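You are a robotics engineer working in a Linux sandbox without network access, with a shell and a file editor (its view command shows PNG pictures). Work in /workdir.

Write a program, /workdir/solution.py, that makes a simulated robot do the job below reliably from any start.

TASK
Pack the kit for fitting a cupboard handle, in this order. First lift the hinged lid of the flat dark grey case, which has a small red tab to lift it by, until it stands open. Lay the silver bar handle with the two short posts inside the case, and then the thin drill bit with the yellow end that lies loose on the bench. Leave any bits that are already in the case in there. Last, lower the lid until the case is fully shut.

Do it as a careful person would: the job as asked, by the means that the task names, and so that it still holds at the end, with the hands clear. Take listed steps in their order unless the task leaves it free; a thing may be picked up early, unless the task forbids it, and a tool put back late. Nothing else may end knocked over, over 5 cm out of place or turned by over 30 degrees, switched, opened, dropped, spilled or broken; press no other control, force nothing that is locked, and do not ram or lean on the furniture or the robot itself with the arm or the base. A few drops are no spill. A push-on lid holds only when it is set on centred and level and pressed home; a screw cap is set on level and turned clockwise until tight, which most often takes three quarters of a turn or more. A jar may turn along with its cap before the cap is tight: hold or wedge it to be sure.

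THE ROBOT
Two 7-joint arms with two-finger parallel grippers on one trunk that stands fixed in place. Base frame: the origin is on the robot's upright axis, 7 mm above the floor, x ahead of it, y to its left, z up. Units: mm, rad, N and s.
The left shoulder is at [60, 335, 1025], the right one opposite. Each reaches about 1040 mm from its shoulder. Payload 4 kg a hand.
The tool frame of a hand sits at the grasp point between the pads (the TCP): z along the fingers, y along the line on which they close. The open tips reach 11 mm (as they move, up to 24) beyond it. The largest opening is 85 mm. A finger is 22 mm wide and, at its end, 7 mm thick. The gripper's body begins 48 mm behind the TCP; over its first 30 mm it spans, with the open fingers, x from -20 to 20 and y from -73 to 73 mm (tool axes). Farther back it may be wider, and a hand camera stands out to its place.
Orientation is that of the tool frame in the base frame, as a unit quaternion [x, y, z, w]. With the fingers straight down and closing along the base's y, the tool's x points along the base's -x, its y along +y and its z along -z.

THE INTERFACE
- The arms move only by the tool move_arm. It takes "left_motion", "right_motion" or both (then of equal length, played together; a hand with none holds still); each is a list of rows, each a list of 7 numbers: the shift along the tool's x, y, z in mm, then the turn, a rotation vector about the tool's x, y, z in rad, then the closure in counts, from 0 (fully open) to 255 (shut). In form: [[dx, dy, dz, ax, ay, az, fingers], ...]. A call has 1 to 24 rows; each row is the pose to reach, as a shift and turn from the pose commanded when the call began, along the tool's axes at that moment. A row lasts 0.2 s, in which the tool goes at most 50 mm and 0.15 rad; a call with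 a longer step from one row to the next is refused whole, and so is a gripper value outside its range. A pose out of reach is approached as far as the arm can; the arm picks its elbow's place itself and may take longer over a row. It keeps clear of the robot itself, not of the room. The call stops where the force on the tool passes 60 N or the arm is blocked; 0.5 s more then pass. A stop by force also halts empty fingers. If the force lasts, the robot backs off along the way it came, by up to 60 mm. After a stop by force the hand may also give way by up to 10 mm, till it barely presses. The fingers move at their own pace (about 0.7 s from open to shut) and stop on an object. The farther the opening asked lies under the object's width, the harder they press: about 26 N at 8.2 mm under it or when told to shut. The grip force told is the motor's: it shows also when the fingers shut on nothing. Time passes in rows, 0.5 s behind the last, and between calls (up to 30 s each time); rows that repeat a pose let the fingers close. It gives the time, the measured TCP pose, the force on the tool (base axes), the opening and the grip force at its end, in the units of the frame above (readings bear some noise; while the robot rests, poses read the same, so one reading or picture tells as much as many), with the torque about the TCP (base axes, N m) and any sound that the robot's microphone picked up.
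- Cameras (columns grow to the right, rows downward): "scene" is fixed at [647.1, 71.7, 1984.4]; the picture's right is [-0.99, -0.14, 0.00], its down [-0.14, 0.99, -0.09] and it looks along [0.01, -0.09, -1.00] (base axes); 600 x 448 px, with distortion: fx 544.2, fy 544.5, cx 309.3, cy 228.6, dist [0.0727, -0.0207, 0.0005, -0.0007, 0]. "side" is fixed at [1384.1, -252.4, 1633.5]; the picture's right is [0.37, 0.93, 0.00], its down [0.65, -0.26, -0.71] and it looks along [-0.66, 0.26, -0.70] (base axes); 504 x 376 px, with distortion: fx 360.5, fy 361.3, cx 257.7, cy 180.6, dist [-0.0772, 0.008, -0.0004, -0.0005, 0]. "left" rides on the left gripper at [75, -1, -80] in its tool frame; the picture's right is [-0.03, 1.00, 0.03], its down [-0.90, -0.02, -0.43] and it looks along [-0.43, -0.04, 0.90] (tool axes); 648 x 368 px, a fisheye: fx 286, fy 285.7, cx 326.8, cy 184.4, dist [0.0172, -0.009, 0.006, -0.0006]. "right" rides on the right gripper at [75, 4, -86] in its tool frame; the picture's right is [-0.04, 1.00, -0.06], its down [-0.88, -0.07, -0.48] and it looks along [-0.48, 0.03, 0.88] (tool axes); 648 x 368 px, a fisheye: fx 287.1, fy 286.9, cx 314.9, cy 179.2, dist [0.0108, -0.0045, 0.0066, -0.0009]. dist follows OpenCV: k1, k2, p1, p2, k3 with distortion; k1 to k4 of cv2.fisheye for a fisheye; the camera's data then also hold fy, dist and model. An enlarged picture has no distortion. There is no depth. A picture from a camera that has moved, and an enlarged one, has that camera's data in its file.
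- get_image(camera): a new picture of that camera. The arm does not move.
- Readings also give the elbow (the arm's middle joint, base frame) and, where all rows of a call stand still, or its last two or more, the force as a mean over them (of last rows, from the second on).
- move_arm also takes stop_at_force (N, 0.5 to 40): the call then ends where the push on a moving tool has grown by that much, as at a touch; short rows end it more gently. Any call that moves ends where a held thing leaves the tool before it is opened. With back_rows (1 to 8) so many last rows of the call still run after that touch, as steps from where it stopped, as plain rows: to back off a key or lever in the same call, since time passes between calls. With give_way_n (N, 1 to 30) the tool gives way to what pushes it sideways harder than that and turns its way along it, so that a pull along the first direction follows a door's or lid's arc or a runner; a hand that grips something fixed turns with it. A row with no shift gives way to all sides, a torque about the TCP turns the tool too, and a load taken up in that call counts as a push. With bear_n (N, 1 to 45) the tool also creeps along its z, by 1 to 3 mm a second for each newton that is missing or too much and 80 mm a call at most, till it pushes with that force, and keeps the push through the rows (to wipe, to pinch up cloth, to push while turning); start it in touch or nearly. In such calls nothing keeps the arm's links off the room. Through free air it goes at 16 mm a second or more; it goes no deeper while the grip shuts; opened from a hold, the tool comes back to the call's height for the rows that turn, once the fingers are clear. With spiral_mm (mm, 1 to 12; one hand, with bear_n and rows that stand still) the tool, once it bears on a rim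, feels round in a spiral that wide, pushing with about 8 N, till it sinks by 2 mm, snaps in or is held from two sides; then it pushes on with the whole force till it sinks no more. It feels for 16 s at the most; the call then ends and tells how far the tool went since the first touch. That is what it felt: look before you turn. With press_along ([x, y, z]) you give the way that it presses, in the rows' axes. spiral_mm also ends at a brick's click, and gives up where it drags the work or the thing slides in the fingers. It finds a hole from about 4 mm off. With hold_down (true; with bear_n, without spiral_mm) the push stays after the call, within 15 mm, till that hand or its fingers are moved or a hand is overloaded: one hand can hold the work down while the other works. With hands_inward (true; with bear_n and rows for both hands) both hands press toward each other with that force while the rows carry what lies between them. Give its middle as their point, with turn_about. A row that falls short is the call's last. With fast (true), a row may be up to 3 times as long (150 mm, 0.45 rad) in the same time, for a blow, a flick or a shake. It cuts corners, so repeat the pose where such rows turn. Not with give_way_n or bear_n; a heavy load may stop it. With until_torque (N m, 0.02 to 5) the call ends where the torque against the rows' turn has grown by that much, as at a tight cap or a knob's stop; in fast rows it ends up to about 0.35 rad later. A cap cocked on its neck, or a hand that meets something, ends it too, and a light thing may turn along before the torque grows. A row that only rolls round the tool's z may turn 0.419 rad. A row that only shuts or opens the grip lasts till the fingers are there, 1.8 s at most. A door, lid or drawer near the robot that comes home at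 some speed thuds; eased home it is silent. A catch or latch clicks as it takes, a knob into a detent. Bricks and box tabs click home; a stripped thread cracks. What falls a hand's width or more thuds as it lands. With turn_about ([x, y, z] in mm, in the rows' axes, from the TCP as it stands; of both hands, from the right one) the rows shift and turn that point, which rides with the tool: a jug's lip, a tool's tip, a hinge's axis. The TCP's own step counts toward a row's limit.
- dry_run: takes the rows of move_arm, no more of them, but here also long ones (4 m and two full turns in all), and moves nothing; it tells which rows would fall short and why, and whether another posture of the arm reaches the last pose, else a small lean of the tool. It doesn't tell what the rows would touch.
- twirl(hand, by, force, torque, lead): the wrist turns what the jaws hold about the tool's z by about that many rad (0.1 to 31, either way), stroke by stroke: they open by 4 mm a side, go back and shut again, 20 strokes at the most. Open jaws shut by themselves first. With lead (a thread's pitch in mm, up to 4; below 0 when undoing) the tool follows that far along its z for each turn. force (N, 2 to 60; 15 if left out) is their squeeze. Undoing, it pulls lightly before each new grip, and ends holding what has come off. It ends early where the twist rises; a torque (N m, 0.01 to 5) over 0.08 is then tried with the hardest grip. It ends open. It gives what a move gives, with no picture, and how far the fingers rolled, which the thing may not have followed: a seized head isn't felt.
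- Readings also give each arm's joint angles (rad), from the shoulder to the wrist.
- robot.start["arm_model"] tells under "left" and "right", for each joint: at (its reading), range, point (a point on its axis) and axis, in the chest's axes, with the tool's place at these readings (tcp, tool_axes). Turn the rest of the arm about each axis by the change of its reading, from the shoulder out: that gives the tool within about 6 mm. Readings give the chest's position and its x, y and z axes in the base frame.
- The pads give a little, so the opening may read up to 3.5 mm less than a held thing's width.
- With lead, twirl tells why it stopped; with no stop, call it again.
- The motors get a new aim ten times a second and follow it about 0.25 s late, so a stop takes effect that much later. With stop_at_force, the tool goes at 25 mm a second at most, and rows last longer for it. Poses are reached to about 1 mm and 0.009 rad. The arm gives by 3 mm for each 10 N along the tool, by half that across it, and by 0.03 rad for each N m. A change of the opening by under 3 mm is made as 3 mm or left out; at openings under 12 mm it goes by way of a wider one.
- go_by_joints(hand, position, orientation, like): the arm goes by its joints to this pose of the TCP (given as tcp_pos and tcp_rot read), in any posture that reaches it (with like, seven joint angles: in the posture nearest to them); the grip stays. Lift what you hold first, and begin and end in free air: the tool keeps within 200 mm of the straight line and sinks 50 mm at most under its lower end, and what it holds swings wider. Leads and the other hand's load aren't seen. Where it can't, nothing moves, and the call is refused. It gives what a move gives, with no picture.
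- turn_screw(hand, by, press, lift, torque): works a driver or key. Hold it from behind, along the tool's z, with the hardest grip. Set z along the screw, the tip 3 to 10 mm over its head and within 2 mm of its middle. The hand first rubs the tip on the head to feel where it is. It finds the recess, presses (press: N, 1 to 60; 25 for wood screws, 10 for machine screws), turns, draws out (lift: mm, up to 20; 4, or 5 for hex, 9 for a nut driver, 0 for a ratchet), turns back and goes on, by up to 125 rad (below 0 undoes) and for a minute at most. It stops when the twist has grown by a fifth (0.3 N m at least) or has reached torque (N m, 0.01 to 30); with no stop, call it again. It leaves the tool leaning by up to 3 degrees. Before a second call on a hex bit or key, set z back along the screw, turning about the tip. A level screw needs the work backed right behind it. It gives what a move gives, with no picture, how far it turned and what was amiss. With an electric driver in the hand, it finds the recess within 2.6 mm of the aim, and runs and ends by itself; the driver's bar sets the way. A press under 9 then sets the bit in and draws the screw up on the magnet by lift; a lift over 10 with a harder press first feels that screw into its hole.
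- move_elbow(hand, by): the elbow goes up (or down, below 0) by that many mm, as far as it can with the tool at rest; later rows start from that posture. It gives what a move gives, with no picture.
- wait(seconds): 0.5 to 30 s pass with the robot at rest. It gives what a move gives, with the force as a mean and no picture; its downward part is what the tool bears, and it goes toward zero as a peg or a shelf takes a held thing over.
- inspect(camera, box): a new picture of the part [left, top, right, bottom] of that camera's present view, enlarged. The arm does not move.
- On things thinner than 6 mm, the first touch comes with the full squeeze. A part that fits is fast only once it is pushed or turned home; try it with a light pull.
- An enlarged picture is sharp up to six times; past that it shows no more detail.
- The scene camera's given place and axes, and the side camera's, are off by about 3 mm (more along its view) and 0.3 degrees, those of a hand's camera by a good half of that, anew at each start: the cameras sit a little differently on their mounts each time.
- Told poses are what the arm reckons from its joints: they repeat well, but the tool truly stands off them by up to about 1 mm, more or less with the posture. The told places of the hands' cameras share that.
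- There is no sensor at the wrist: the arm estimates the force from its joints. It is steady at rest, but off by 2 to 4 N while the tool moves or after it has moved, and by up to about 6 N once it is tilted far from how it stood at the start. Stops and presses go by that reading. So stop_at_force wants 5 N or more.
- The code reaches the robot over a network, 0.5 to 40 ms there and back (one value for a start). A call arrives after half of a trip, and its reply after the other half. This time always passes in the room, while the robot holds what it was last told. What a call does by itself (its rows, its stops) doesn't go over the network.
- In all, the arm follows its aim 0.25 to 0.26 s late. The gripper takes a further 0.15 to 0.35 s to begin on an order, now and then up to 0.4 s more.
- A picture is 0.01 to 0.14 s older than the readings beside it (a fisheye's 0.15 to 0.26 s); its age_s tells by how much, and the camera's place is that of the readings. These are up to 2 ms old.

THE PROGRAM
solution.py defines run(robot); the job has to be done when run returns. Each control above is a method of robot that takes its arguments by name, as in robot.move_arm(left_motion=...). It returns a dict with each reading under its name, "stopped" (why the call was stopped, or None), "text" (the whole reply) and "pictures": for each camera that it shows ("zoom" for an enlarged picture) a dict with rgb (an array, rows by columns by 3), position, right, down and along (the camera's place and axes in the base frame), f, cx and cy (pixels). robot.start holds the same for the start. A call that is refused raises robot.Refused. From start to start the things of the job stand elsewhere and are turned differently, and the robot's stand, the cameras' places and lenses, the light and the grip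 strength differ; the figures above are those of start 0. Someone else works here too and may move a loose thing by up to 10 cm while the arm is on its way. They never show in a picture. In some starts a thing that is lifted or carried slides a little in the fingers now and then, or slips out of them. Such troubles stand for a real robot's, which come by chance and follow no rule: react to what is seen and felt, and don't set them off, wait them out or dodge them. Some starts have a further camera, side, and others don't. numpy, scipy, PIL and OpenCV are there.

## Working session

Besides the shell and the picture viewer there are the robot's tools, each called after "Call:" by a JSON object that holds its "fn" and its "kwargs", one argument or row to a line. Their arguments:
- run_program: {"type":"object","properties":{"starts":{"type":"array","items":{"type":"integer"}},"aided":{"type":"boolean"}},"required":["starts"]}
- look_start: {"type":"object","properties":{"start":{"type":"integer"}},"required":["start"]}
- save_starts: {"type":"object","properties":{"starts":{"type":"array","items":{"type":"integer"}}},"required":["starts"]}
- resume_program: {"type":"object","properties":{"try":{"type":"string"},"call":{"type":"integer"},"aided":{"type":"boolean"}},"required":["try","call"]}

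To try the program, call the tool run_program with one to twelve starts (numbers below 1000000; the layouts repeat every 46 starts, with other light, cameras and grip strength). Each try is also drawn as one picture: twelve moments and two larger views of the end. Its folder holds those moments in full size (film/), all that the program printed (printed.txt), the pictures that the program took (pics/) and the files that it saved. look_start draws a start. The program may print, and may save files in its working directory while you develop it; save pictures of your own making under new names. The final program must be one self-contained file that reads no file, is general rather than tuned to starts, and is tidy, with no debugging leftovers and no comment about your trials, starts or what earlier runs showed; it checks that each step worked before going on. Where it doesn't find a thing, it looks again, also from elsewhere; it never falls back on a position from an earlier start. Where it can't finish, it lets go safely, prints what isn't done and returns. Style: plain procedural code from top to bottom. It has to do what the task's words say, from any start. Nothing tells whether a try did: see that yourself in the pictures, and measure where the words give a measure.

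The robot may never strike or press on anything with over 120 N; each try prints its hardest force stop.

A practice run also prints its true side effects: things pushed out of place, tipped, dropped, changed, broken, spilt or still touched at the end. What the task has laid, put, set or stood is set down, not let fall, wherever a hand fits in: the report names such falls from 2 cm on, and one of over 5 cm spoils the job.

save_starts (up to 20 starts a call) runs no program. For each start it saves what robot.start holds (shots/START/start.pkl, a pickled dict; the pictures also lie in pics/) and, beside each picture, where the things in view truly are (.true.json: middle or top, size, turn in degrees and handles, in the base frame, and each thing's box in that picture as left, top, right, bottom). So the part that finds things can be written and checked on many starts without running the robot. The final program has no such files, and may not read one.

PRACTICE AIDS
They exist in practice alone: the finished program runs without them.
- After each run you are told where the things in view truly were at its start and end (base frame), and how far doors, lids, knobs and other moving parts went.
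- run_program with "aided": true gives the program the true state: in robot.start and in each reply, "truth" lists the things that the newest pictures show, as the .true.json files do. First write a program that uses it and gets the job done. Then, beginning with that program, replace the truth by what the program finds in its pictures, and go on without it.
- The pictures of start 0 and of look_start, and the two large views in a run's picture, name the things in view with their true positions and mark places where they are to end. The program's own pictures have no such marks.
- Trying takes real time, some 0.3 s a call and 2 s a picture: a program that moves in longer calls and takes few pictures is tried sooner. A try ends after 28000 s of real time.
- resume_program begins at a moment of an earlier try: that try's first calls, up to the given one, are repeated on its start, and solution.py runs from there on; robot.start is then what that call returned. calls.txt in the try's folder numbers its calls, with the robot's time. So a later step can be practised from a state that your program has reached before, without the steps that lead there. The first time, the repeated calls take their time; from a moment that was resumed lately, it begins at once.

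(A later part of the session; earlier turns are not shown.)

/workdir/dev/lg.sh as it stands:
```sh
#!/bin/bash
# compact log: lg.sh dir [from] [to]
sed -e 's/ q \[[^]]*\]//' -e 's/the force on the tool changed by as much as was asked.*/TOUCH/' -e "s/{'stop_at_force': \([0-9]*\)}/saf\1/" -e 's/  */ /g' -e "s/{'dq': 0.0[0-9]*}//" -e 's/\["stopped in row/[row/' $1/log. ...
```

```bash
cd /workdir && n=$(grep -n "STEP shut" runs/018_start17/log.txt | cut -d: -f1); W=150 dev/lg.sh runs/018_start17 $n; echo; grep -n -A7 -m1 "^match" runs/018_start2/log.txt >/dev/null; n=$(grep -n "STEP open" runs/018_start2/log.txt | cut -d: -f1); W=170 dev/lg.sh runs/018_start2 $n $((n+75)) | grep -v "move [lr] n1 " | head -50
```

```text
=== STEP shut
 89 go_b l n0 t197 [ 545. 155.7 1360.1] F [-2.4 1.5 1.6] w 84.7 0.0  
 90 go_b l n0 t206 [ 653.4 219.7 1101.7] F [-2.4 2.2 -0.7] w 84.7 0.2  
 91 move l n1 t208 [ 653.4 219.7 1101.7] F [-2.4 2.2 -0.8] w 61.9 0.0 
 PIC 18 left T case [ 623. 91. 841. -104.] lid 95.6 H [627.1 31.4 845. -14. ] B [720.7 64.6 845. 166. ]
lid seen 93 0.90852916
 93 go_b l n0 t209 [ 648.8 198.6 1103. ] F [-1.8 3.9 -0.5] w 61.9 0.1  
 94 move l n1 t210 [ 644.8 185. 1093.9] F [-1.7 3.4 -0.3] w 61.9 0.1 
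 95 move l n13 t213 [ 642.7 171.4 1068.8] F [-2. 3.8 -1.6] w 61.9 0.1 saf12 
 96 move l n1 t214 [ 642.6 171.5 1068.9] F [-1.1 4.1 -0.1] w 49.6 39.7 
 97 move l n1 t216 [ 642.6 171.5 1068.8] F [-1.6 3.9 -0.8] w 49.6 21.2 
take_standing_tab [] -> True case [623.3 92.4 841.4 256.5] real 441
 98 move l n24 t221 [601.7 3.3 912.5] F [-3.1 0. 0.2] w 49.6 22.8 
 99 move l n3 t222 [602.1 3.6 899.5] F [-4.1 0.8 0. ] w 49.6 21.8 
 100 move l n1 t223 [602.3 3.8 899.2] F [-2. 1.9 -0.3] w 68.0 0.1 
 101 move l n5 t225 [611.4 43.6 957.5] F [-1.5 2.3 -0.1] w 68.0 0.0 
 PIC 19 left T case [ 627. 104. 841. -104.] lid 2.6 H [630.9 43.4 845. -15. ] B [724.7 77.6 845. 166. ]
match [0.3 0.9]
check_case ['left'] -> True case [626.2 91.8 841.4 255.3] real 466
 103 go_b l n0 t230 [ 610.2 31.9 1073.7] F [-1.5 0.2 0.7] w 68.0 0.0  
 104 go_b l n0 t231 [610.5 31.5 979.5] F [-1.3 0.1 0.7] w 68.0 0.0  
 105 move l n1 t232 [610.5 31.5 979.3] F [-1.3 0.2 0.7] w 0.0 31.7 
 106 move l n4 t234 [610.5 32.4 929. ] F [-0.4 1. 0.1] w 0.0 32.3 
 107 move l n10 t236 [610.3 32.2 915.9] F [-0.8 1.3 0.9] w 0.0 31.5 saf7 [row 8 (left hand): TOUCH
 108 move l n6 t237 [610.1 32. 915.2] F [-7.3 5.4 20.7] w 0.0 29.9 {'bear_n': 20} 
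pressed 6.5 5.800000000000068
 109 move l n1 t238 [610.9 31.6 916.1] F [-0.4 1.2 1.1] w 0.0 31.4 
 110 move l n6 t239 [610.7 31.7 916.1] F [-0.7 1.4 0.9] w 0.0 31.9 saf7 [row 3 (left hand): TOUCH
 111 move l n6 t241 [610.5 32. 915.4] F [-10.7 7.2 31.8] w 0.0 29.9 {'bear_n': 32} 
pressed 6.7000000000000455 6.0
 112 move l n1 t242 [610.9 32. 915.8] F [-6.1 3.6 13.6] w 0.0 29.4 
 113 move l n6 t243 [611.3 31.6 915.9] F [-2.4 1.8 2.4] w 0.0 32.4 saf7 [row 3 (left hand): TOUCH
 114 move l n6 t245 [611.1 31.6 914.9] F [-13.4 7.8 41.8] w 0.0 30.3 {'bear_n': 45} 
pressed 6.5 5.5
 115 move l n1 t246 [611.2 31.6 915.2] F [-6.5 5. 23. ] w 0.0 29.7 
 116 move l n6 t247 [611.8 30.9 915.8] F [-2.6 1.3 2.9] w 0.0 32.0 saf7 [row 3 (left hand): TOUCH
flush 6.399999999999977
 117 move l n6 t248 [611.6 31.3 998.4] F [-1.7 0.3 0.4] w 0.0 32.3 
press_lid [] -> False case [626.2 91.8 841.4 255.3] real 519
 118 go_b l n0 t252 [ 300.1 303.7 1165.7] F [-0.7 1.1 -0.1] w 0.0 32.4  

=== STEP open
plan_work_place [] {'cost': 3.37} 5.3s
 15 go_b l n0 t46 [786.2 46. 954.9] F [ 2.2 2.6 -1.9] w 0.0 33.8  
 PIC 8 left T case [770. 92. 846. -69.] lid -0.0 H [ 864.4 -210.8 846. -168. ] B [ 635.3 -113.5 846. -156. ]
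match [0.5 0.9]
check_case ['left'] -> True case [768.1 91.2 846.1 291.5] real 91
 19 move l n2 t50 [797.8 16.8 919.7] F [1.8 2.1 0.5] w 62.4 0.1 
 20 move l n12 t53 [800.7 9.9 898.1] F [ 1.9 2.4 -0.8] w 62.4 0.0 saf12 
take_shut_tab ['left'] -> True case [767.4 93.1 846.1 291.5] real 102
 23 go_b r n0 t61 [ 821. -57.1 1027. ] F [ 0.5 -4.8 -3.4] w 85.2 0.0  
 24 go_b r n0 t62 [812.7 -57.7 913.6] F [ 0.6 -4.2 -3.2] w 85.2 0.0  
 26 move r n3 t64 [812.1 -57.1 874.2] F [ 0.1 -5.3 -4.2] w 0.0 34.9 
 27 move r n9 t67 [796. -15.6 873.1] F [ 0.8 -4. -2.9] w 0.0 34.6 saf12 
lift 0.0 push 0.0 [0. 0. 0.] [0. 0. 0.] [0. 0. 0.]
lift -2.3 push 5.5 [ 1.7 -1.3 -0.4] [0.6 1.3 0.2] [ 1.3 -5.4 -1. ]
lift -1.4 push 9.7 [ 2.8 -1.8 -1.2] [0.1 0.8 0.7] [ 4.9 -8.5 -1.1]
lift -0.5 push 15.3 [ 3.6 -2.6 -2. ] [0.5 0.3 0.2] [ 8.1 -13.2 -0.4]
lift -0.3 push 19.0 [ 3.7 -1.9 -1.9] [0.2 1.1 0.6] [ 10.5 -16.3 0.8]
lift 0.3 push 19.4 [ 2.7 -0.3 -1.7] [-0.8 2.7 0.8] [ 11.4 -16.4 2.3]
lift 0.8 push 19.4 [ 3.1 0.5 -1.5] [-0.8 3.2 1.1] [ 11.4 -16.4 2.7]
lift -0.1 push 19.8 [ 2.4 1.4 -2.1] [-1.6 4.4 0.5] [ 11.4 -16.8 2.6]
lift 1.0 push 18.6 [ 1.9 1.8 -2.2] [-2.2 4.9 0.4] [ 10.5 -15.8 3.1]
lift 2.7 push 18.5 [ 1.6 2.5 -1.9] [-2.4 5.4 0.5] [ 9.9 -16. 3.1]
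lift 3.3 push 18.1 [ 1.4 2.9 -1.9] [-2.6 5.8 0.5] [ 7.7 -16.4 3.8]
lift 3.0 push 16.9 [ 1.9 3. -2. ] [-2.1 5.8 0.5] [ 7. -15.4 4.9]
lift 0.2 push 16.6 [ 2.1 2.9 -1.9] [-1.9 5.8 0.5] [ 8.2 -14.6 3.7]
release_catch ['left'] -> False case [767.4 93.1 846.1 291.5] real 175
 41 move r n9 t79 [812.6 -56.8 915.2] F [ 1.6 -4.5 -4.1] w 0.0 34.4 ['stops so far: 1']
 42 go_b r n0 t84 [ 298.4 -292.7 1166.3] F [ 0.2 -0.7 0. ] w 0.0 34.8  ['stops so far: 1']
 44 move l n3 t87 [793.6 34.9 937.2] F [1.9 2.7 0.5] w 68.4 0.0 ['stops so far: 1']
plan_work_place [] {'cost': 3.32} 5.0s
 45 go_b l n0 t93 [785.9 46.5 955.1] F [ 2.8 2. -0.5] w 68.4 0.2  ['stops so far: 1']
 PIC 9 left T case [770. 96. 846. -69.] lid -0.0 H [ 864.4 -210.8 846. -168. ] B [ 635.3 -113.5 846. -156. ]
match [0.5 0.9]
check_case ['left'] -> True case [769.3 94.8 846.1 291.1] real 224
 49 move l n2 t96 [797.5 19.8 919.1] F [ 2.2 3.2 -1.1] w 62.4 0.1 ['stops so far: 1']
 50 move l n12 t99 [801.5 12.3 898.8] F [ 2.9 3.2 -0.2] w 62.4 0.1 saf12 ['stops so far: 1']
take_shut_tab ['left'] -> True case [768.6 96.7 846.1 291.1] real 237
 53 go_b r n0 t107 [812. -53.9 913.3] F [ 0.9 -3.5 -3.4] w 0.0 34.3  ['stops so far: 1']
 54 move r n3 t108 [813.2 -54. 874.6] F [ 0.2 -4.3 -3.3] w 0.0 34.4 ['stops so far: 1']
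```

```bash
cd /workdir && for s in 17 38 14 40; do echo == $s; awk '/STEP handle/,/STEP shut/' runs/018_start$s/log.txt | grep -e PIC -e ^laid -e ^plan_t -e ^see -e ^carry | sed -e 's/  */ /g' -e 's/T case.*lid//' -e 's/array//g'| cut -c1-150; done; grep -h -B1 "lid seen" runs/018*/log.txt | grep -o -e "lid [0-9.]* " -e "lid seen.*" | tr '\n' ' '; sed -n 1,200p runs/018_start2/log.txt | grep -m3 -o "\['[^s].*"
```

```text
== 17
plan_transfer ['handle'] {'cost': 1.29, 'hand': 'right', 'grasp': [0.17, 0.0, -0.98], 'way': ([628.7, 51. , 889.4, 346.3])} 0.4s
 PIC 12 right  95.6 H [ 707.1 -247.7 841. 36. ] B [ 520. -220.6 841. 82. ]
see handle [(0.77, ([ 704.1, -249.2, 841.4, 37. ])), (0.35, ([ 670.9, -271. , 841.4, 29.8]))]
 PIC 13 right  95.6 H [634.1 51.4 886. -14. ] B [ 520. -220.6 841. 82. ]
laid 16.45448397337077 [1.5 1.8 2. ]
carry_into_case ['handle'] -> True case [623.3 92.5 841.4 256.3] real 335
 PIC 14 right  95.6 H [627.1 31.4 845. -14. ] B [ 520. -220.6 841. 82. ]
see handle [(0.48, ([752.2, 55. , 841.4, 77.5])), (0.47, ([752.2, 65.4, 841.4, 256.8]))]
plan_transfer ['bit'] {'cost': 1.26, 'hand': 'left', 'grasp': [-0.17, 0.0, -0.98], 'way': ([717.6, 65.6, 889.4, 166.4])} 0.2s
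 PIC 15 left  95.6 H [627.1 31.4 845. -14. ] B [ 520. -220.6 841. 82. ]
see bit [(0.78, ([ 519.4, -218.2, 841.4, 81.3])), (0.34, ([ 531.9, -136.2, 841.4, 261.8]))]
 PIC 16 left  95.6 H [627.1 31.4 845. -14. ] B [718.9 66.3 883. 167. ]
laid 2.8544839733707477 [-1.6 1.3 1.2]
carry_into_case ['bit'] -> True case [626.7 93.8 841.4 256.4] real 397
 PIC 17 left  95.6 H [627.1 31.4 845. -14. ] B [720.7 64.6 845. 166. ]
see bit [(0.35, ([635.3, -9.6, 841.4, 155. ])), (0.22, ([730. , -13.5, 841.4, 161.5]))]
== 38
plan_transfer ['handle'] {'cost': 4.05, 'hand': 'right', 'grasp': [-0.34, 0.0, -0.94], 'way': ([677.2, 143.8, 898.6, 190.6])} 0.4s
 PIC 13 right  98.7 H [ 733.9 -132. 851. -104. ] B [714.2 37. 851. -48. ]
see handle [(0.78, ([ 733.2, -130.5, 850.6, 256.3])), (0.39, ([ 778.6, -208.1, 850.6, 155.9]))]
carry_into_case ['handle'] -> False case [661.8 171.5 850.6 -79.4] real 344
 PIC 14 right  98.7 H [ 687. -101.6 851. -106. ] B [714.2 37. 851. -48. ]
see handle [(0.66, ([ 688.6, -101.2, 850.6, 255.1])), (0.43, ([ 636.7, -195.7, 850.6, 225.3]))]
plan_transfer ['handle'] {'cost': 2.44, 'hand': 'left', 'grasp': [0.34, 0.13, -0.93], 'way': ([678.8, 135. , 898.6, 10.6])} 0.4s
 PIC 15 left  98.7 H [ 687. -101.6 851. -106. ] B [714.2 37. 851. -48. ]
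see handle [(0.63, ([ 688.5, -104.2, 850.6, 254.6])), (0.29, ([704. , -55.3, 850.6, 247.4]))]
carry_into_case ['handle'] -> False case [661.8 171.5 850.6 -79.4] real 385
 PIC 16 left  98.7 H [ 692.2 -100.9 851. -109. ] B [714.2 37. 851. -48. ]
see handle [(0.69, ([ 693.7, -101. , 850.6, 251.6])), (0.28, ([ 683.7, -125.8, 850.6, 256.3]))]
plan_transfer ['handle'] {'cost': 3.03, 'hand': 'left', 'grasp': [0.34, 0.13, -0.93], 'way': ([678.8, 135. , 898.6, 10.6])} 0.4s
 PIC 17 left  98.7 H [ 692.2 -100.9 851. -109. ] B [714.2 37. 851. -48. ]
see handle [(0.64, ([ 693.6, -102.9, 850.6, 251.6])), (0.31, ([711.7, -51.8, 850.6, 244.1]))]
 PIC 18 left  98.7 H [678.2 133.7 898. 10. ] B [714.2 37. 851. -48. ]
laid 12.185442013929332 [-1.7 0.4 0.4]
carry_into_case ['handle'] -> True case [661.8 171.5 850.6 -79.4] real 445
 PIC 19 left  98.7 H [681.4 113.7 855. 11. ] B [714.2 37. 851. -48. ]
see handle [(0.45, ([792.3, 193.2, 850.6, 281.9])), (0.33, ([756.2, 87.4, 850.6, 222.4]))]
plan_transfer ['bit'] {'cost': 1.68, 'hand': 'left', 'grasp': [0.17, 0.0, -0.98], 'way': ([572.5, 157.2, 898.6, 371.1])} 0.2s
 PIC 20 left  98.7 H [681.4 113.7 855. 11. ] B [714.2 37. 851. -48. ]
see bit [(0.82, ([713.8, 37.6, 850.6, 311.8])), (0.31, ([720.2, 137.1, 850.6, 123.1]))]
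plan_transfer ['bit'] {'cost': 1.68, 'hand': 'left', 'grasp': [0.17, 0.0, -0.98], 'way': ([572.5, 157.2, 898.6, 371.1])} 0.2s
 PIC 21 left  98.7 H [681.4 113.7 855. 11. ] B [714.2 37. 851. -48. ]
see bit [(0.83, ([712.9, 36.7, 850.6, 311.3])), (0.31, ([746.4, 142.2, 850.6, 111.1]))]
 PIC 22 left  98.7 H [681.4 113.7 855. 11. ] B [572.8 155.8 894. 11. ]
laid 2.583713300436216 [-2.5 0. 1.6]
carry_into_case ['bit'] -> True case [661.4 171.5 850.6 -79. ] real 521
 PIC 23 left  98.7 H [681.4 113.7 855. 11. ] B [572.8 156.8 855. 11. ]
see bit [(0.3, ([571.6, 155.1, 850.6, 24.2])), (0.26, ([489. , 206.5, 850.6, 261.5]))]
== 14
plan_transfer ['handle'] None 0.3s
 PIC 15 right  94.4 H [917. -49.6 850. 146. ] B [ 697.5 101.1 850. -165. ]
see handle [(0.51, ([919.8, -49.3, 849.1, 148.5])), (0.41, ([822.4, 25.9, 849.1, 134.3]))]
 PIC 16 right  94.4 H [781.2 -14.8 851. 145. ] B [ 697.5 101.1 850. -165. ]
see handle [(0.37, ([783.9, -92.8, 849.1, 223.9])), (0.25, ([682.1, 58.8, 849.1, 308.9]))]
 PIC 17 scene  94.4 H [781.2 -14.8 851. 145. ] B [ 697.5 101.1 850. -165. ]
 PIC 18 scene  94.4 H [781.2 -14.8 851. 145. ] B [ 697.5 101.1 850. -165. ]
see handle [(0.9, ([777.6, -10.6, 849.1, 144.9]))]
plan_transfer ['handle'] {'cost': 3.57, 'hand': 'left', 'grasp': [-0.34, 0.0, -0.94], 'way': ([674.4, 276.9, 897.1, 184.9])} 0.4s
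 PIC 19 left  94.4 H [781.2 -14.8 851. 145. ] B [ 697.5 101.1 850. -165. ]
see handle [(0.69, ([778.5, -15.8, 849.1, 146.5])), (0.55, ([780.3, -16.8, 849.1, 146.3]))]
 PIC 20 left  94.4 H [ 675.9 277.5 896. -175. ] B [ 697.5 101.1 850. -165. ]
laid 5.769765215382449 [ 0. -0.4 0.4]
carry_into_case ['handle'] -> True case [669.5 276.5 849.1 -85.1] real 419
 PIC 21 left  94.4 H [ 677.1 278.5 854. -176. ] B [ 697.5 101.1 850. -165. ]
see handle [(0.45, ([599.5, 187.2, 849.1, 349.9])), (0.36, ([798.7, 290.4, 849.1, 274.7]))]
plan_transfer ['bit'] {'cost': 0.94, 'hand': 'left', 'grasp': [-0.17, 0.0, -0.98], 'way': ([579.9, 240.4, 897.1, 349.7])} 0.2s
 PIC 22 left  94.4 H [ 677.1 278.5 854. -176. ] B [ 697.5 101.1 850. -165. ]
see bit [(0.77, ([694. , 102.4, 849.1, 195.3])), (0.35, ([606.1, 77.8, 849.1, 15.5]))]
 PIC 23 left  94.4 H [ 677.1 278.5 854. -176. ] B [578.7 240.5 896. -10. ]
laid 1.8390936641973212 [0.2 0.2 0.1]
carry_into_case ['bit'] -> True case [667.4 274.7 849.1 -85.3] real 477
 PIC 24 left  94.4 H [ 677.1 278.5 854. -176. ] B [578.7 242.5 854. -10. ]
see bit [(0.75, ([628.9, 326.1, 849.1, 4.4])), (0.58, ([612.2, 289.2, 849.1, 9.6]))]
== 40
plan_transfer ['handle'] {'cost': 1.11, 'hand': 'left', 'grasp': [0.17, 0.0, -0.98], 'way': ([351. , 599.6, 899.1, 376.3])} 0.4s
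 PIC 13 left  93.6 H [581.1 485.8 851. -85. ] B [305.6 461.1 851. -57. ]
see handle [(0.52, ([579.8, 468. , 851.1, 281.5])), (0.38, ([574.1, 520.9, 851.1, 270.1]))]
carry_into_case ['handle'] -> False case [335.2 635.6 851.1 -73.7] real 309
 PIC 14 left  93.6 H [507.1 548.8 851. -85. ] B [305.6 461.1 851. -57. ]
see handle [(0.23, ([508. , 491.9, 851.1, 275.5])), (0.21, ([500.9, 541.9, 851.1, 281.4]))]
 PIC 15 scene  93.6 H [507.1 548.8 851. -85. ] B [305.6 461.1 851. -57. ]
 PIC 16 scene  93.6 H [507.1 548.8 851. -85. ] B [305.6 461.1 851. -57. ]
see handle [(0.88, ([504.9, 549.3, 851.1, 275. ])), (0.18, ([484.2, 534. , 851.1, 298.7]))]
plan_transfer ['handle'] {'cost': 1.11, 'hand': 'left', 'grasp': [0.17, 0.0, -0.98], 'way': ([351. , 599.6, 899.1, 376.3])} 0.4s
 PIC 17 left  93.6 H [507.1 548.8 851. -85. ] B [305.6 461.1 851. -57. ]
see handle [(0.62, ([505. , 547. , 851.1, 276.3])), (0.41, ([500.3, 587.2, 851.1, 268.2]))]
 PIC 18 left  93.6 H [348.9 599.5 898. 16. ] B [305.6 461.1 851. -57. ]
laid 5.421869897797023 [-0.9 -1.4 2.3]
carry_into_case ['handle'] -> True case [335.2 635.6 851.1 -73.7] real 387
 PIC 19 left  93.6 H [351.1 597.6 855. 17. ] B [305.6 461.1 851. -57. ]
see handle [(0.68, ([350.6, 593.6, 851.1, 18.5])), (0.46, ([338.9, 618.8, 851.1, 197.5]))]
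plan_transfer ['bit'] {'cost': 1.55, 'hand': 'left', 'grasp': [-0.17, 0.0, -0.98], 'way': ([427.3, 659.5, 899.1, 196.4])} 0.2s
 PIC 20 left  93.6 H [351.1 597.6 855. 17. ] B [305.6 461.1 851. -57. ]
see bit [(0.82, ([304.1, 460.4, 851.1, 302.8])), (0.37, ([351.8, 386.9, 851.1, 123.7]))]
 PIC 21 left  93.6 H [351.1 597.6 855. 17. ] B [ 428.3 659.9 897. -164. ]
laid 17.821869897797 [ 0.9 -1.2 -1.2]
carry_into_case ['bit'] -> True case [335.3 635.5 851.1 -73.6] real 448
 PIC 22 left  93.6 H [352.9 591.5 855. 16. ] B [312.4 611. 851. 8. ]
see bit [(0.3, ([371.9, 702.5, 851.1, 197. ])), (0.24, ([361.2, 663.6, 851.1, 197.2]))]
lid 94.4  lid seen 97 0.9349285 lid 94.4  lid seen 94 0.882475 lid 95.6  lid seen 96 0.9074951 lid 95.6  lid seen 93 0.90852916 lid 98.7  lid seen 98 0.9429123 lid 98.7  lid seen 98 0.94326276 lid 93.6  lid seen 99 0.694812 lid 93.6  lid seen 95 0.5068564 lid 94.8  lid seen 97 0.9072441 ['left'] -> True case [768.1  91.2 846.1 291.5] real 91
['left'] -> True case [767.4  93.1 846.1 291.5] real 102
['left'] -> False case [767.4  93.1 846.1 291.5] real 175
```

```bash
cd /workdir; wc -l src/*.py; cat src/a_head.py src/b_see.py src/c_map.py
```

```text
   62 src/a_head.py
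  105 src/b_see.py
   58 src/c_map.py
  108 src/d_things.py
   90 src/e_arm.py
  337 src/f_plan.py
  132 src/g_move.py
  456 src/h_job.py
 1348 total
import cv2
import numpy as np
from scipy import ndimage
from scipy.spatial.transform import Rotation

UP = np.array([0.0, 0.0, 1.0])
HANDS = ("left", "right")
OTHER = {"left": "right", "right": "left"}

# A pose on the bench is (x, y, bench height, yaw). The case's own x runs from its middle to its tab.
CASE_FRONT, CASE_END, CASE_RIM, CASE_TOP = 80.0, 130.0, 36.0, 44.0
CASE_INSIDE, CASE_FLOOR = np.array([72.0, 122.0]), 4.0
TAB_LENGTH, TAB_WIDTH = 20.0, 50.0
HINGE = np.array([-CASE_FRONT - 1, 0.0, CASE_TOP])
LID_OPEN = np.radians(100)


# ---------------------------------------------------------------- geometry

def unit(v):
    return v / np.linalg.norm(v, axis=-1, keepdims=True)


def wrap(angle):
    return (angle + np.pi) % (2 * np.pi) - np.pi


def spin(axis, angle):
    """Rotation matrices about the coordinate axis 0, 1 or 2, one for each angle."""
    i, j = (axis + 1) % 3, (axis + 2) % 3
    m = np.zeros(np.shape(angle) + (3, 3))
    m[..., axis, axis] = 1
    m[..., i, i] = m[..., j, j] = np.cos(angle)
    m[..., j, i] = np.sin(angle)
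    m[..., i, j] = -np.sin(angle)
    return m


def apply(matrix, vector):
    return np.einsum("...ij,...j->...i", matrix, np.asarray(vector, float))


def to_base(pose, points):
    return pose[..., :3] + apply(spin(2, pose[..., 3]), points)


def to_own(pose, points):
    return apply(spin(2, -pose[..., 3]), points - pose[..., :3])


def lid_point(point, angle):
    """Where a point of the shut lid is, in the case's frame, once the lid has turned by this angle."""
    return HINGE + apply(spin(1, -np.asarray(angle)), point - HINGE)


def pose_distance(a, b):
    return np.linalg.norm(np.r_[(a - b)[:2], 150 * wrap(a[3] - b[3])])


def combinations(*choices):
    return np.stack(np.meshgrid(*choices, indexing="ij"), -1).reshape(-1, len(choices)).astype(float)


# ---------------------------------------------------------------- seeing

def project(picture, points):
    d = points - np.asarray(picture["position"])
    x, y, z = d @ picture["right"], d @ picture["down"], d @ picture["along"]
    k = list(picture.get("dist", [])) + [0.0] * 5
    if picture.get("model") == "fisheye":
        r = np.hypot(x, y) + 1e-9
        t = np.minimum(np.arctan2(r, z), 1.5)
        gain = t * (1 + k[0] * t**2 + k[1] * t**4 + k[2] * t**6 + k[3] * t**8) / r
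        a, b = x * gain, y * gain
    else:
        z = np.maximum(z, 0.75 * np.hypot(x, y) + 1e-6)
        x, y = x / z, y / z
        rr = x * x + y * y
        gain = 1 + k[0] * rr + k[1] * rr**2 + k[4] * rr**3
        a = x * gain + 2 * k[2] * x * y + k[3] * (rr + 2 * x * x)
        b = y * gain + 2 * k[3] * x * y + k[2] * (rr + 2 * y * y)
    return np.stack([picture["cx"] + picture["f"] * a, picture["cy"] + picture.get("fy", picture["f"]) * b], -1)


def sample(picture, layer, points):
    """The values of a one-channel image at the places where these points show; NaN outside."""
    uv = project(picture, points)
    return ndimage.map_coordinates(layer, [uv[..., 1], uv[..., 0]], order=1, cval=np.nan)


def redness(rgb):
    return (rgb[..., 0] - 2 * rgb[..., 1] + rgb[..., 2]) / (rgb.mean(-1) + 30)


def box_outline(low, high, counts):
    """Points round a box that spans these x and y, with their outward directions; counts for -x, +x, -y, +y."""
    points, outward = [], []
    for side, count in enumerate(counts):
        axis, end = divmod(side, 2)
        for t in (np.arange(count) + 1) / (count + 1):
            share = np.where(np.arange(2) == axis, end, t)
            points.append(np.r_[low + share * np.subtract(high, low), 0])
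            outward.append(np.eye(3)[axis] * (2 * end - 1))
    return np.array(points), np.array(outward)


def case_contrast(picture, poses, lid, width):
    """For each pose, how well dark lies inside the case's outline and red inside the tab's (each up to 1)."""
    per_mm = picture["f"] / np.linalg.norm(poses[0, :3] - picture["position"])
    width = max(width, 1.2 / per_mm)
    rgb = cv2.GaussianBlur(picture["rgb"].astype(np.float32), (0, 0), 0.5 * width * per_mm)
    body = box_outline([-CASE_FRONT, -CASE_END], [CASE_FRONT, CASE_END], (0 if lid else 12, 20, 8, 8))
    tab = box_outline([CASE_FRONT, -TAB_WIDTH / 2], [CASE_FRONT + TAB_LENGTH, TAB_WIDTH / 2], (7, 7, 7, 7))
    parts = (((rgb[..., 2] - 2 * rgb[..., 0]) / 130, body, 0, CASE_RIM if lid else CASE_TOP, 0.0),
             (redness(rgb) / 0.45, tab, CASE_RIM, CASE_TOP, lid))
    result = []
    for layer, (points, outward), bottom, top, angle in parts:
        eye = lid_point(to_own(poses, picture["position"]), -angle)[:, None]
        at_root = (points[:, 0] == CASE_FRONT) & (abs(points[:, 1]) < TAB_WIDTH * 0.8)
        wall_shows = (((eye - points) * outward).sum(-1) > 0) & ~at_root
        edge = points + np.where(wall_shows == (eye[..., 2] > top), bottom, top)[..., None] * UP
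        inner, outer = (sample(picture, layer, to_base(poses[:, None], lid_point(edge + by * outward, angle)))
                        for by in (-width, width))
        result.append(np.tanh(np.nan_to_num(inner - outer))[:, ~at_root | (bottom > 0)].mean(1))
    return np.array(result)


def fit_case(pictures, pose, lid, widths, free_height=False):
    """Slide the outline to its best match, from coarse to fine; an open lid's tab doesn't count."""
    random = np.random.default_rng(0)
    ray = pose[:3] - pictures[0]["position"]
    for width in widths:
        for spread in (width, 0.5 * width, 0.25 * width):
            shifts = random.normal(size=(120, 4)) * spread * [1, 1, 0, 0.008]
            shifts[:, :3] += random.normal(size=(120, 1)) * spread * 2 * free_height * ray / ray[2]
            poses = pose + np.vstack([np.zeros(4), shifts, -shifts])
            score = sum([1, lid == 0] @ case_contrast(p, poses, lid, width) for p in pictures)
            pose = poses[np.argsort(-score)[:6]].mean(0)
    return pose


def case_match(picture, pose, lid=0.0):
    """How well the case's body and its tab show at this pose."""
    return case_contrast(picture, pose[None], lid, 5)[:, 0]


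def search_case(picture, heights):
    """Try every red patch as the tab, with the shut case at every side of it; None if nothing fits."""
    red = redness(cv2.GaussianBlur(picture["rgb"].astype(np.float32), (0, 0), 1))
    spots = combinations(np.arange(1300, 100, -4), np.arange(-1200, 1200, 4), [np.median(heights) + CASE_TOP])
    level = np.nan_to_num(sample(picture, red, spots)).reshape(300, 600)
    level = ndimage.gaussian_filter(level, 2.5) - ndimage.gaussian_filter(level, 9)
    peaks = np.flatnonzero((level == ndimage.maximum_filter(level, 15)) & (level > 0.06))
    camera = np.asarray(picture["position"])
    best, best_match = None, 0.3
    for peak in peaks[np.argsort(-level.flat[peaks])][:5]:
        poses = combinations([0], [0], heights, np.radians(np.arange(0, 360, 5)))
        ray = spots[peak] - camera
        tabs = camera + ray * (poses[:, 2:3] + CASE_TOP - camera[2]) / ray[2]
        poses[:, :2] = (tabs - to_base(poses, [CASE_FRONT + TAB_LENGTH / 2, 0, 0]))[:, :2]
        score = case_contrast(picture, poses, 0.0, 9)
        if score[0].max() > 0.2:
            pose = fit_case([picture], poses[score.sum(0).argmax()], 0.0, (8, 4), len(heights) > 1)
            match = case_match(picture, pose).min()
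            if match > best_match:
                best, best_match = pose, match
    return best

CELL, MAP_CORNER, MAP_SHAPE = 5.0, np.array([0.0, -1300.0]), (280, 520)


def map_points(height):
    cells = np.stack(np.indices(MAP_SHAPE), -1) * CELL + MAP_CORNER
    return np.dstack([cells, np.full(MAP_SHAPE, height)])


def read_map(layer, points):
    cell = np.clip(np.rint((points[..., :2] - MAP_CORNER) / CELL).astype(int), 0, np.subtract(MAP_SHAPE, 1))
    return layer[cell[..., 0], cell[..., 1]]


def box_distance(points, low, high):
    gap = np.maximum(np.subtract(low, points), np.subtract(points, high))
    return np.linalg.norm(np.maximum(gap, 0), axis=-1) + np.minimum(gap.max(-1), 0)


def off_case(case, points):
    return box_distance(to_own(case, points)[..., :2], [-CASE_FRONT, -CASE_END], [CASE_FRONT, CASE_END])


def top_view(picture, points):
    uv = project(picture, points).astype(np.float32)
    return cv2.remap(picture["rgb"], uv, None, cv2.INTER_LINEAR)


def bare_bench(pictures, case):
    """Two maps on which the cameras agree: the bench top, and its part that bears nothing but the case."""
    points = map_points(case[2])
    away = off_case(case, points)
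    strange, edge, count = np.zeros((3,) + MAP_SHAPE)
    for picture in pictures:
        rgb = cv2.GaussianBlur(top_view(picture, points).astype(np.float32), (0, 0), 0.8) + 10
        tone = np.log(np.dstack([rgb.sum(-1), rgb[..., 0] / rgb[..., 1], rgb[..., 0] / rgb[..., 2]]))
        tone /= [0.2, 0.07, 0.17]
        ring = tone[(away > 30) & (away < 220) & (rgb.sum(-1) > 250)]
        if len(ring) < 300:
            continue
        wood = np.median(ring[ring[:, 0] >= np.percentile(ring[:, 0], 25)], 0)
        grain = np.cov(ring[np.linalg.norm(ring - wood, axis=1) < 1.3].T)
        lit = ndimage.binary_erosion(tone[..., 0] > wood[0] - 5.5, iterations=4)
        tone = (tone - wood) @ np.linalg.cholesky(np.linalg.inv(np.eye(3) + 12 * grain))
        ray = picture["position"] - points
        shows = lit & (np.minimum(away, off_case(case, points + ray * CASE_TOP / ray[..., 2:])) > 24)
        strange += shows * np.minimum(np.linalg.norm(tone, axis=-1), 2.2)
        edge += shows * np.minimum(np.linalg.norm(np.dstack(np.gradient(tone, axis=(0, 1))), axis=-1), 0.5)
        count += shows
    parts, _ = ndimage.label(ndimage.binary_opening((strange < count) & (edge < 0.24 * count), np.ones((4, 4))))
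    bare = parts == np.bincount(parts[(parts > 0) & (away < 200)]).argmax()
    top = np.zeros(MAP_SHAPE, np.uint8)
    cv2.fillConvexPoly(top, cv2.convexHull(np.argwhere(bare)[:, ::-1].astype(np.int32)), 1)
    at_tab = np.linalg.norm(points - to_base(case, [CASE_FRONT, 0, 0]), axis=-1) < 60
    at_case = at_tab | (away < np.where(count > 0, 28, 80))
    covered = ndimage.binary_opening((strange >= 1.3 * count) & ~at_case, np.ones((3, 3)))
    return top > 0, (top > 0) & ~covered
```

```bash
cd /workdir; cat src/d_things.py src/e_arm.py
```

```text
# The handle's own x runs along its bar, with the posts toward +y; the bit's runs from its head along its shank.
THINGS = {
    "handle": {"width": 12.0, "boxes": [([-85, -6], [0, 6]), ([0, -6], [85, 6]), ([-71, 6], [-61, 32]), ([61, 6], [71, 32])]},
    "bit": {"width": 16.0, "boxes": [([-17, -8], [17, 8]), ([17, -2.5], [60, 2.5]), ([60, -2.5], [103, 2.5])]},
}
FINE_CELL = 2.0


def off_parts(name, points):
    return np.array([box_distance(points[..., :2], low, high) for low, high in THINGS[name]["boxes"]])


def footprint(name):
    """Points that cover a thing at its largest."""
    points = combinations(np.arange(-102, 103, 6), np.arange(-36, 37, 6), [0])
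    return 1.1 * points[off_parts(name, points).min(0) <= 0]


def kit_distance(job, but=None):
    """A map of the distance to the things that are still to be packed."""
    distances = [off_parts(name, to_own(pose, map_points(0))).min(0) for name, pose in job["kit"].items() if name != but]
    return np.min([np.full(MAP_SHAPE, 1000.0), *distances], 0).clip(0)


def standing_out(picture, frame, half_size):
    """Two fine maps round a pose: how much each cell differs from its wider surroundings, and how yellow it is."""
    x, y = (np.arange(-half, half + 1, FINE_CELL / 2) for half in half_size)
    view = top_view(picture, to_base(frame, combinations(x, y, [0])).reshape(len(x), -1, 3))
    view = cv2.GaussianBlur(view, (0, 0), 0.7)[::2, ::2].copy()
    near, wide = (np.log(layer + np.float32(25)) for layer in (view, cv2.medianBlur(view, 25)))
    red, green, blue = np.moveaxis(near - wide, -1, 0)
    difference = np.linalg.norm([green / 0.3, (red - green) / 0.14, (red - blue) / 0.3], axis=0)
    yellow = np.minimum(green - 0.7 * red - 0.3 * blue, (near[..., 0] - near[..., 2]) / 2)
    return np.tanh(ndimage.grey_closing(difference, 2)**2), yellow


def thing_pattern(name):
    """Points on and round a thing, and weights that set each part against its flanks and each end against its beyond."""
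    points = combinations(np.arange(-126, 127, FINE_CELL), np.arange(-24, 49, FINE_CELL), [0])
    away = off_parts(name, points)
    nearest = away == away.min(0)
    inside, outside = list(nearest & (away < 0)), list(nearest & (away > 3) & (away < 12))
    on_axis = abs(points[:, 1]) < 3
    for end in (-1, 1):
        inside.append(on_axis & (away.min(0) < 0) & (end * points[:, 0] > 0))
        outside.append(on_axis & (away.min(0) > 3) & (away.min(0) < 20) & (end * points[:, 0] > 0))
    weights = np.array([inside, outside])
    used = weights.any((0, 1))
    return points[used], weights[..., used] / weights.sum(-1, keepdims=True)


def likely_places(shows, name):
    """Maps of how well a thing's pattern fits at each cell, and of the yaw at which it does."""
    points, (inside, outside) = thing_pattern(name)
    best, best_yaw = np.zeros((2,) + shows.shape)
    for yaw in np.radians(np.arange(0, 360, 4)):
        kernel = np.zeros((129, 129), np.float32)
        cells = np.rint(apply(spin(2, yaw), points) / FINE_CELL).astype(int) + 64
        np.add.at(kernel, (cells[:, 0], cells[:, 1]), (inside - 1.5 * outside).mean(0))
        score = cv2.filter2D(shows, -1, cv2.GaussianBlur(kernel, (0, 0), 0.6))
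        best, best_yaw = np.maximum(score, best), np.where(score > best, yaw, best_yaw)
    return best, best_yaw


def match_thing(job, picture, name, near, radius):
    """The likeliest poses of a thing within this radius of a point and at its height, each with its match."""
    half = FINE_CELL * (radius // FINE_CELL) + 130
    corner = np.r_[near[:3] - [half, half, 0], 0]
    shows, yellow = standing_out(picture, np.r_[near[:3] + THINGS[name]["width"] / 2 * UP, 0], (half, half))
    score, yaws = likely_places(shows, name)
    cells = np.argwhere(score == ndimage.maximum_filter(score, 9))
    places = cells * FINE_CELL + corner[:2]
    cells = cells[(np.linalg.norm(places - near[:2], axis=1) < radius) & (read_map(job["to edge"], places) > 0)]
    points, (inside, outside) = thing_pattern(name)
    random = np.random.default_rng(0)
    found = []
    for cell in sorted(map(tuple, cells), key=lambda cell: -score[cell])[:6]:
        guess = np.r_[np.multiply(cell, FINE_CELL), 0, yaws[cell], 1]
        for spread in (3, 2, 1, 0.5, 0):
            tries = guess + random.normal(size=(100, 5)) * spread * [1, 1, 0, 0.01, 0.015]
            spots = to_base(tries[:, None], points * tries[:, None, 4:].clip(0.9, 1.15))
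            spots = np.moveaxis(spots[..., :2], -1, 0) / FINE_CELL
            contrast = ndimage.map_coordinates(shows, spots, order=1) @ (inside - outside).T
            guess = tries[np.argsort(-contrast.sum(1))[:6]].mean(0)
        match = (contrast.mean() + contrast.min()) / 2
        if name == "bit":
            head = ndimage.map_coordinates(yellow, spots[:, 0, off_parts(name, points)[0] < 6], order=1)
            match -= 3 * max(0.1 - np.percentile(head, 95), 0)
        found.append((match, guess[:4] + corner))
    return sorted(found, key=lambda entry: -entry[0])


def case_contents(picture, case):
    """A fine map of the case's floor, from 0 where it is bare to 1 where something lies."""
    shows = standing_out(picture, case + [0, 0, CASE_FLOOR + 8, 0], CASE_INSIDE)[0]
    cells = np.dstack([*np.indices(shows.shape) * FINE_CELL - CASE_INSIDE[:, None, None], np.full(shows.shape, CASE_FLOOR + 8)])
    ray = to_own(case, picture["position"]) - cells
    for height in (CASE_FLOOR, CASE_RIM):
        crossing = cells + ray * (height - cells[..., 2:]) / ray[..., 2:]
        shows = shows * (abs(crossing[..., :2]) < CASE_INSIDE - 6).all(-1)
    return ndimage.gaussian_filter(ndimage.grey_closing(shows, 5), 0.7)


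def lies_inside(case, name, pose):
    points = to_own(case, to_base(pose, footprint(name)))
    return (abs(points[:, :2]) < CASE_INSIDE + 7).all()

# ---------------------------------------------------------------- arm model
# A tool pose is a 4 x 4 matrix. A posture is seven joint angles, counted alike for both arms.

UPPER_ARM, FOREARM, WRIST_TO_TCP = 420.8, 314.3, 309.5
JOINT_SIGNS = {"left": np.array([-1, 1, 1, 1, 1, 1, 1]), "right": np.array([1, 1, -1, 1, -1, 1, -1])}
SHOULDER = {"left": np.array([60.0, 330.0, 1025.0]), "right": np.array([60.0, -330.0, 1025.0])}
OUTWARD = {"left": 1, "right": -1}
FINGER_HALF_WIDTH = 11.0


def tool_pose(rotation, position):
    shape = np.broadcast_shapes(rotation.shape[:-2], position.shape[:-1])
    pose = np.zeros(shape + (4, 4))
    pose[..., :3, :3], pose[..., :3, 3], pose[..., 3, 3] = rotation, position, 1
    return pose


def tool_at(pose, grasp):
    """The tool pose that has this grasp on a thing with this pose."""
    return tool_pose(spin(2, pose[..., 3]), pose[..., :3]) @ grasp


def shifted(tool, by):
    return tool_pose(tool[..., :3, :3], tool[..., :3, 3] + by)


def drawn_back(tool, by):
    return shifted(tool, -by * tool[..., :3, 2])


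def tip_reach(opening):
    return np.interp(opening, [0, 20, 35, 50, 70, 85], [24, 24, 23, 21, 16.5, 11])


def posture_for(hand, tool):
    """The elbow-up posture for a tool pose; a stretched one where the pose is too far."""
    wrist = drawn_back(tool, WRIST_TO_TCP)[..., :3, 3] - SHOULDER[hand]
    bearing = np.arctan2(wrist[..., 1], wrist[..., 0])
    elbow = np.arccos(np.clip(((wrist**2).sum(-1) - UPPER_ARM**2 - FOREARM**2) / (2 * UPPER_ARM * FOREARM), -1, 1))
    lean = (np.arctan2(np.hypot(wrist[..., 0], wrist[..., 1]), wrist[..., 2])
            - np.arctan2(FOREARM * np.sin(elbow), UPPER_ARM + FOREARM * np.cos(elbow)))
    m = spin(1, -lean - elbow) @ spin(2, -bearing) @ tool[..., :3, :3]
    twist, bend = np.arctan2(m[..., 1, 2], m[..., 0, 2]), np.arccos(np.clip(m[..., 2, 2], -1, 1))
    roll = np.arctan2(-m[..., 2, 1], m[..., 2, 0])
    return np.stack([bearing, lean, 0 * lean, elbow, twist, bend, roll], -1)


def arm_places(hand, posture):
    """The elbow, the wrist and the tool pose of a posture."""
    q = np.moveaxis(posture, -1, 0)
    upper = spin(2, q[0]) @ spin(1, q[1])
    lower = upper @ spin(2, q[2]) @ spin(1, q[3])
    rotation = lower @ spin(2, q[4]) @ spin(1, q[5]) @ spin(2, q[6] + np.pi)
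    elbow = SHOULDER[hand] + UPPER_ARM * upper[..., 2]
    wrist = elbow + FOREARM * lower[..., 2]
    return elbow, wrist, tool_pose(rotation, wrist + WRIST_TO_TCP * rotation[..., 2])


def ease(job, hand, tool):
    """How far (rad) a tool pose keeps from the arm's limits and from the unseen room beside the work."""
    bearing, _, _, elbow, twist, bend, roll = np.moveaxis(posture_for(hand, tool), -1, 0)
    return np.min([job["sector"][hand] + 0.3 - OUTWARD[hand] * bearing, elbow - 0.3, 2.45 - elbow,
                   2.7 - abs(twist), bend - 0.3, 2.0 - bend, 2.85 - abs(roll)], 0)


def hand_balls(tool, opening):
    """Balls (x, y, z, radius) that cover the hand, less its finger pads."""
    balls = [(0, 0, -72, 34), (0, 0, -112, 42), (0, 0, -152, 48), (0, 0, -205, 48), (0, 0, -255, 48),
             (0, 0, -WRIST_TO_TCP, 58), (-35, 0, -98, 29), (80, 0, -98, 28), (50, 0, -112, 24)]
    for s in (-1, 1):
        balls += [(0, s * (opening / 2 + 12), tip_reach(opening) - 46, 20), (0, s * (opening / 4 + 28), -46, 21),
                  (0, s * 47, -70, 24), (55, s * 25, -148, 30)]
    balls = np.array(balls)
    centres = balls[:, :3] @ np.swapaxes(tool[..., :3, :3], -1, -2) + tool[..., None, :3, 3]
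    return np.concatenate([centres, np.broadcast_to(balls[:, 3:], centres.shape[:-1] + (1,))], -1)


def arm_balls(hand, posture, opening):
    elbow, wrist, tool = arm_places(hand, posture)
    centres = np.stack([elbow + (end - elbow) * t for end in (wrist, SHOULDER[hand]) for t in (0.2, 0.4, 0.6, 0.8)]
                       + [elbow], -2)
    links = np.concatenate([centres, np.full(centres.shape[:-1] + (1,), 68.0)], -1)
    return np.concatenate([hand_balls(tool, opening), links], -2)


def ball_gap(these, those):
    apart = np.linalg.norm(these[..., :, None, :3] - those[..., None, :, :3], axis=-1)
    return (apart - these[..., :, None, 3] - those[..., None, :, 3]).min((-1, -2))
```

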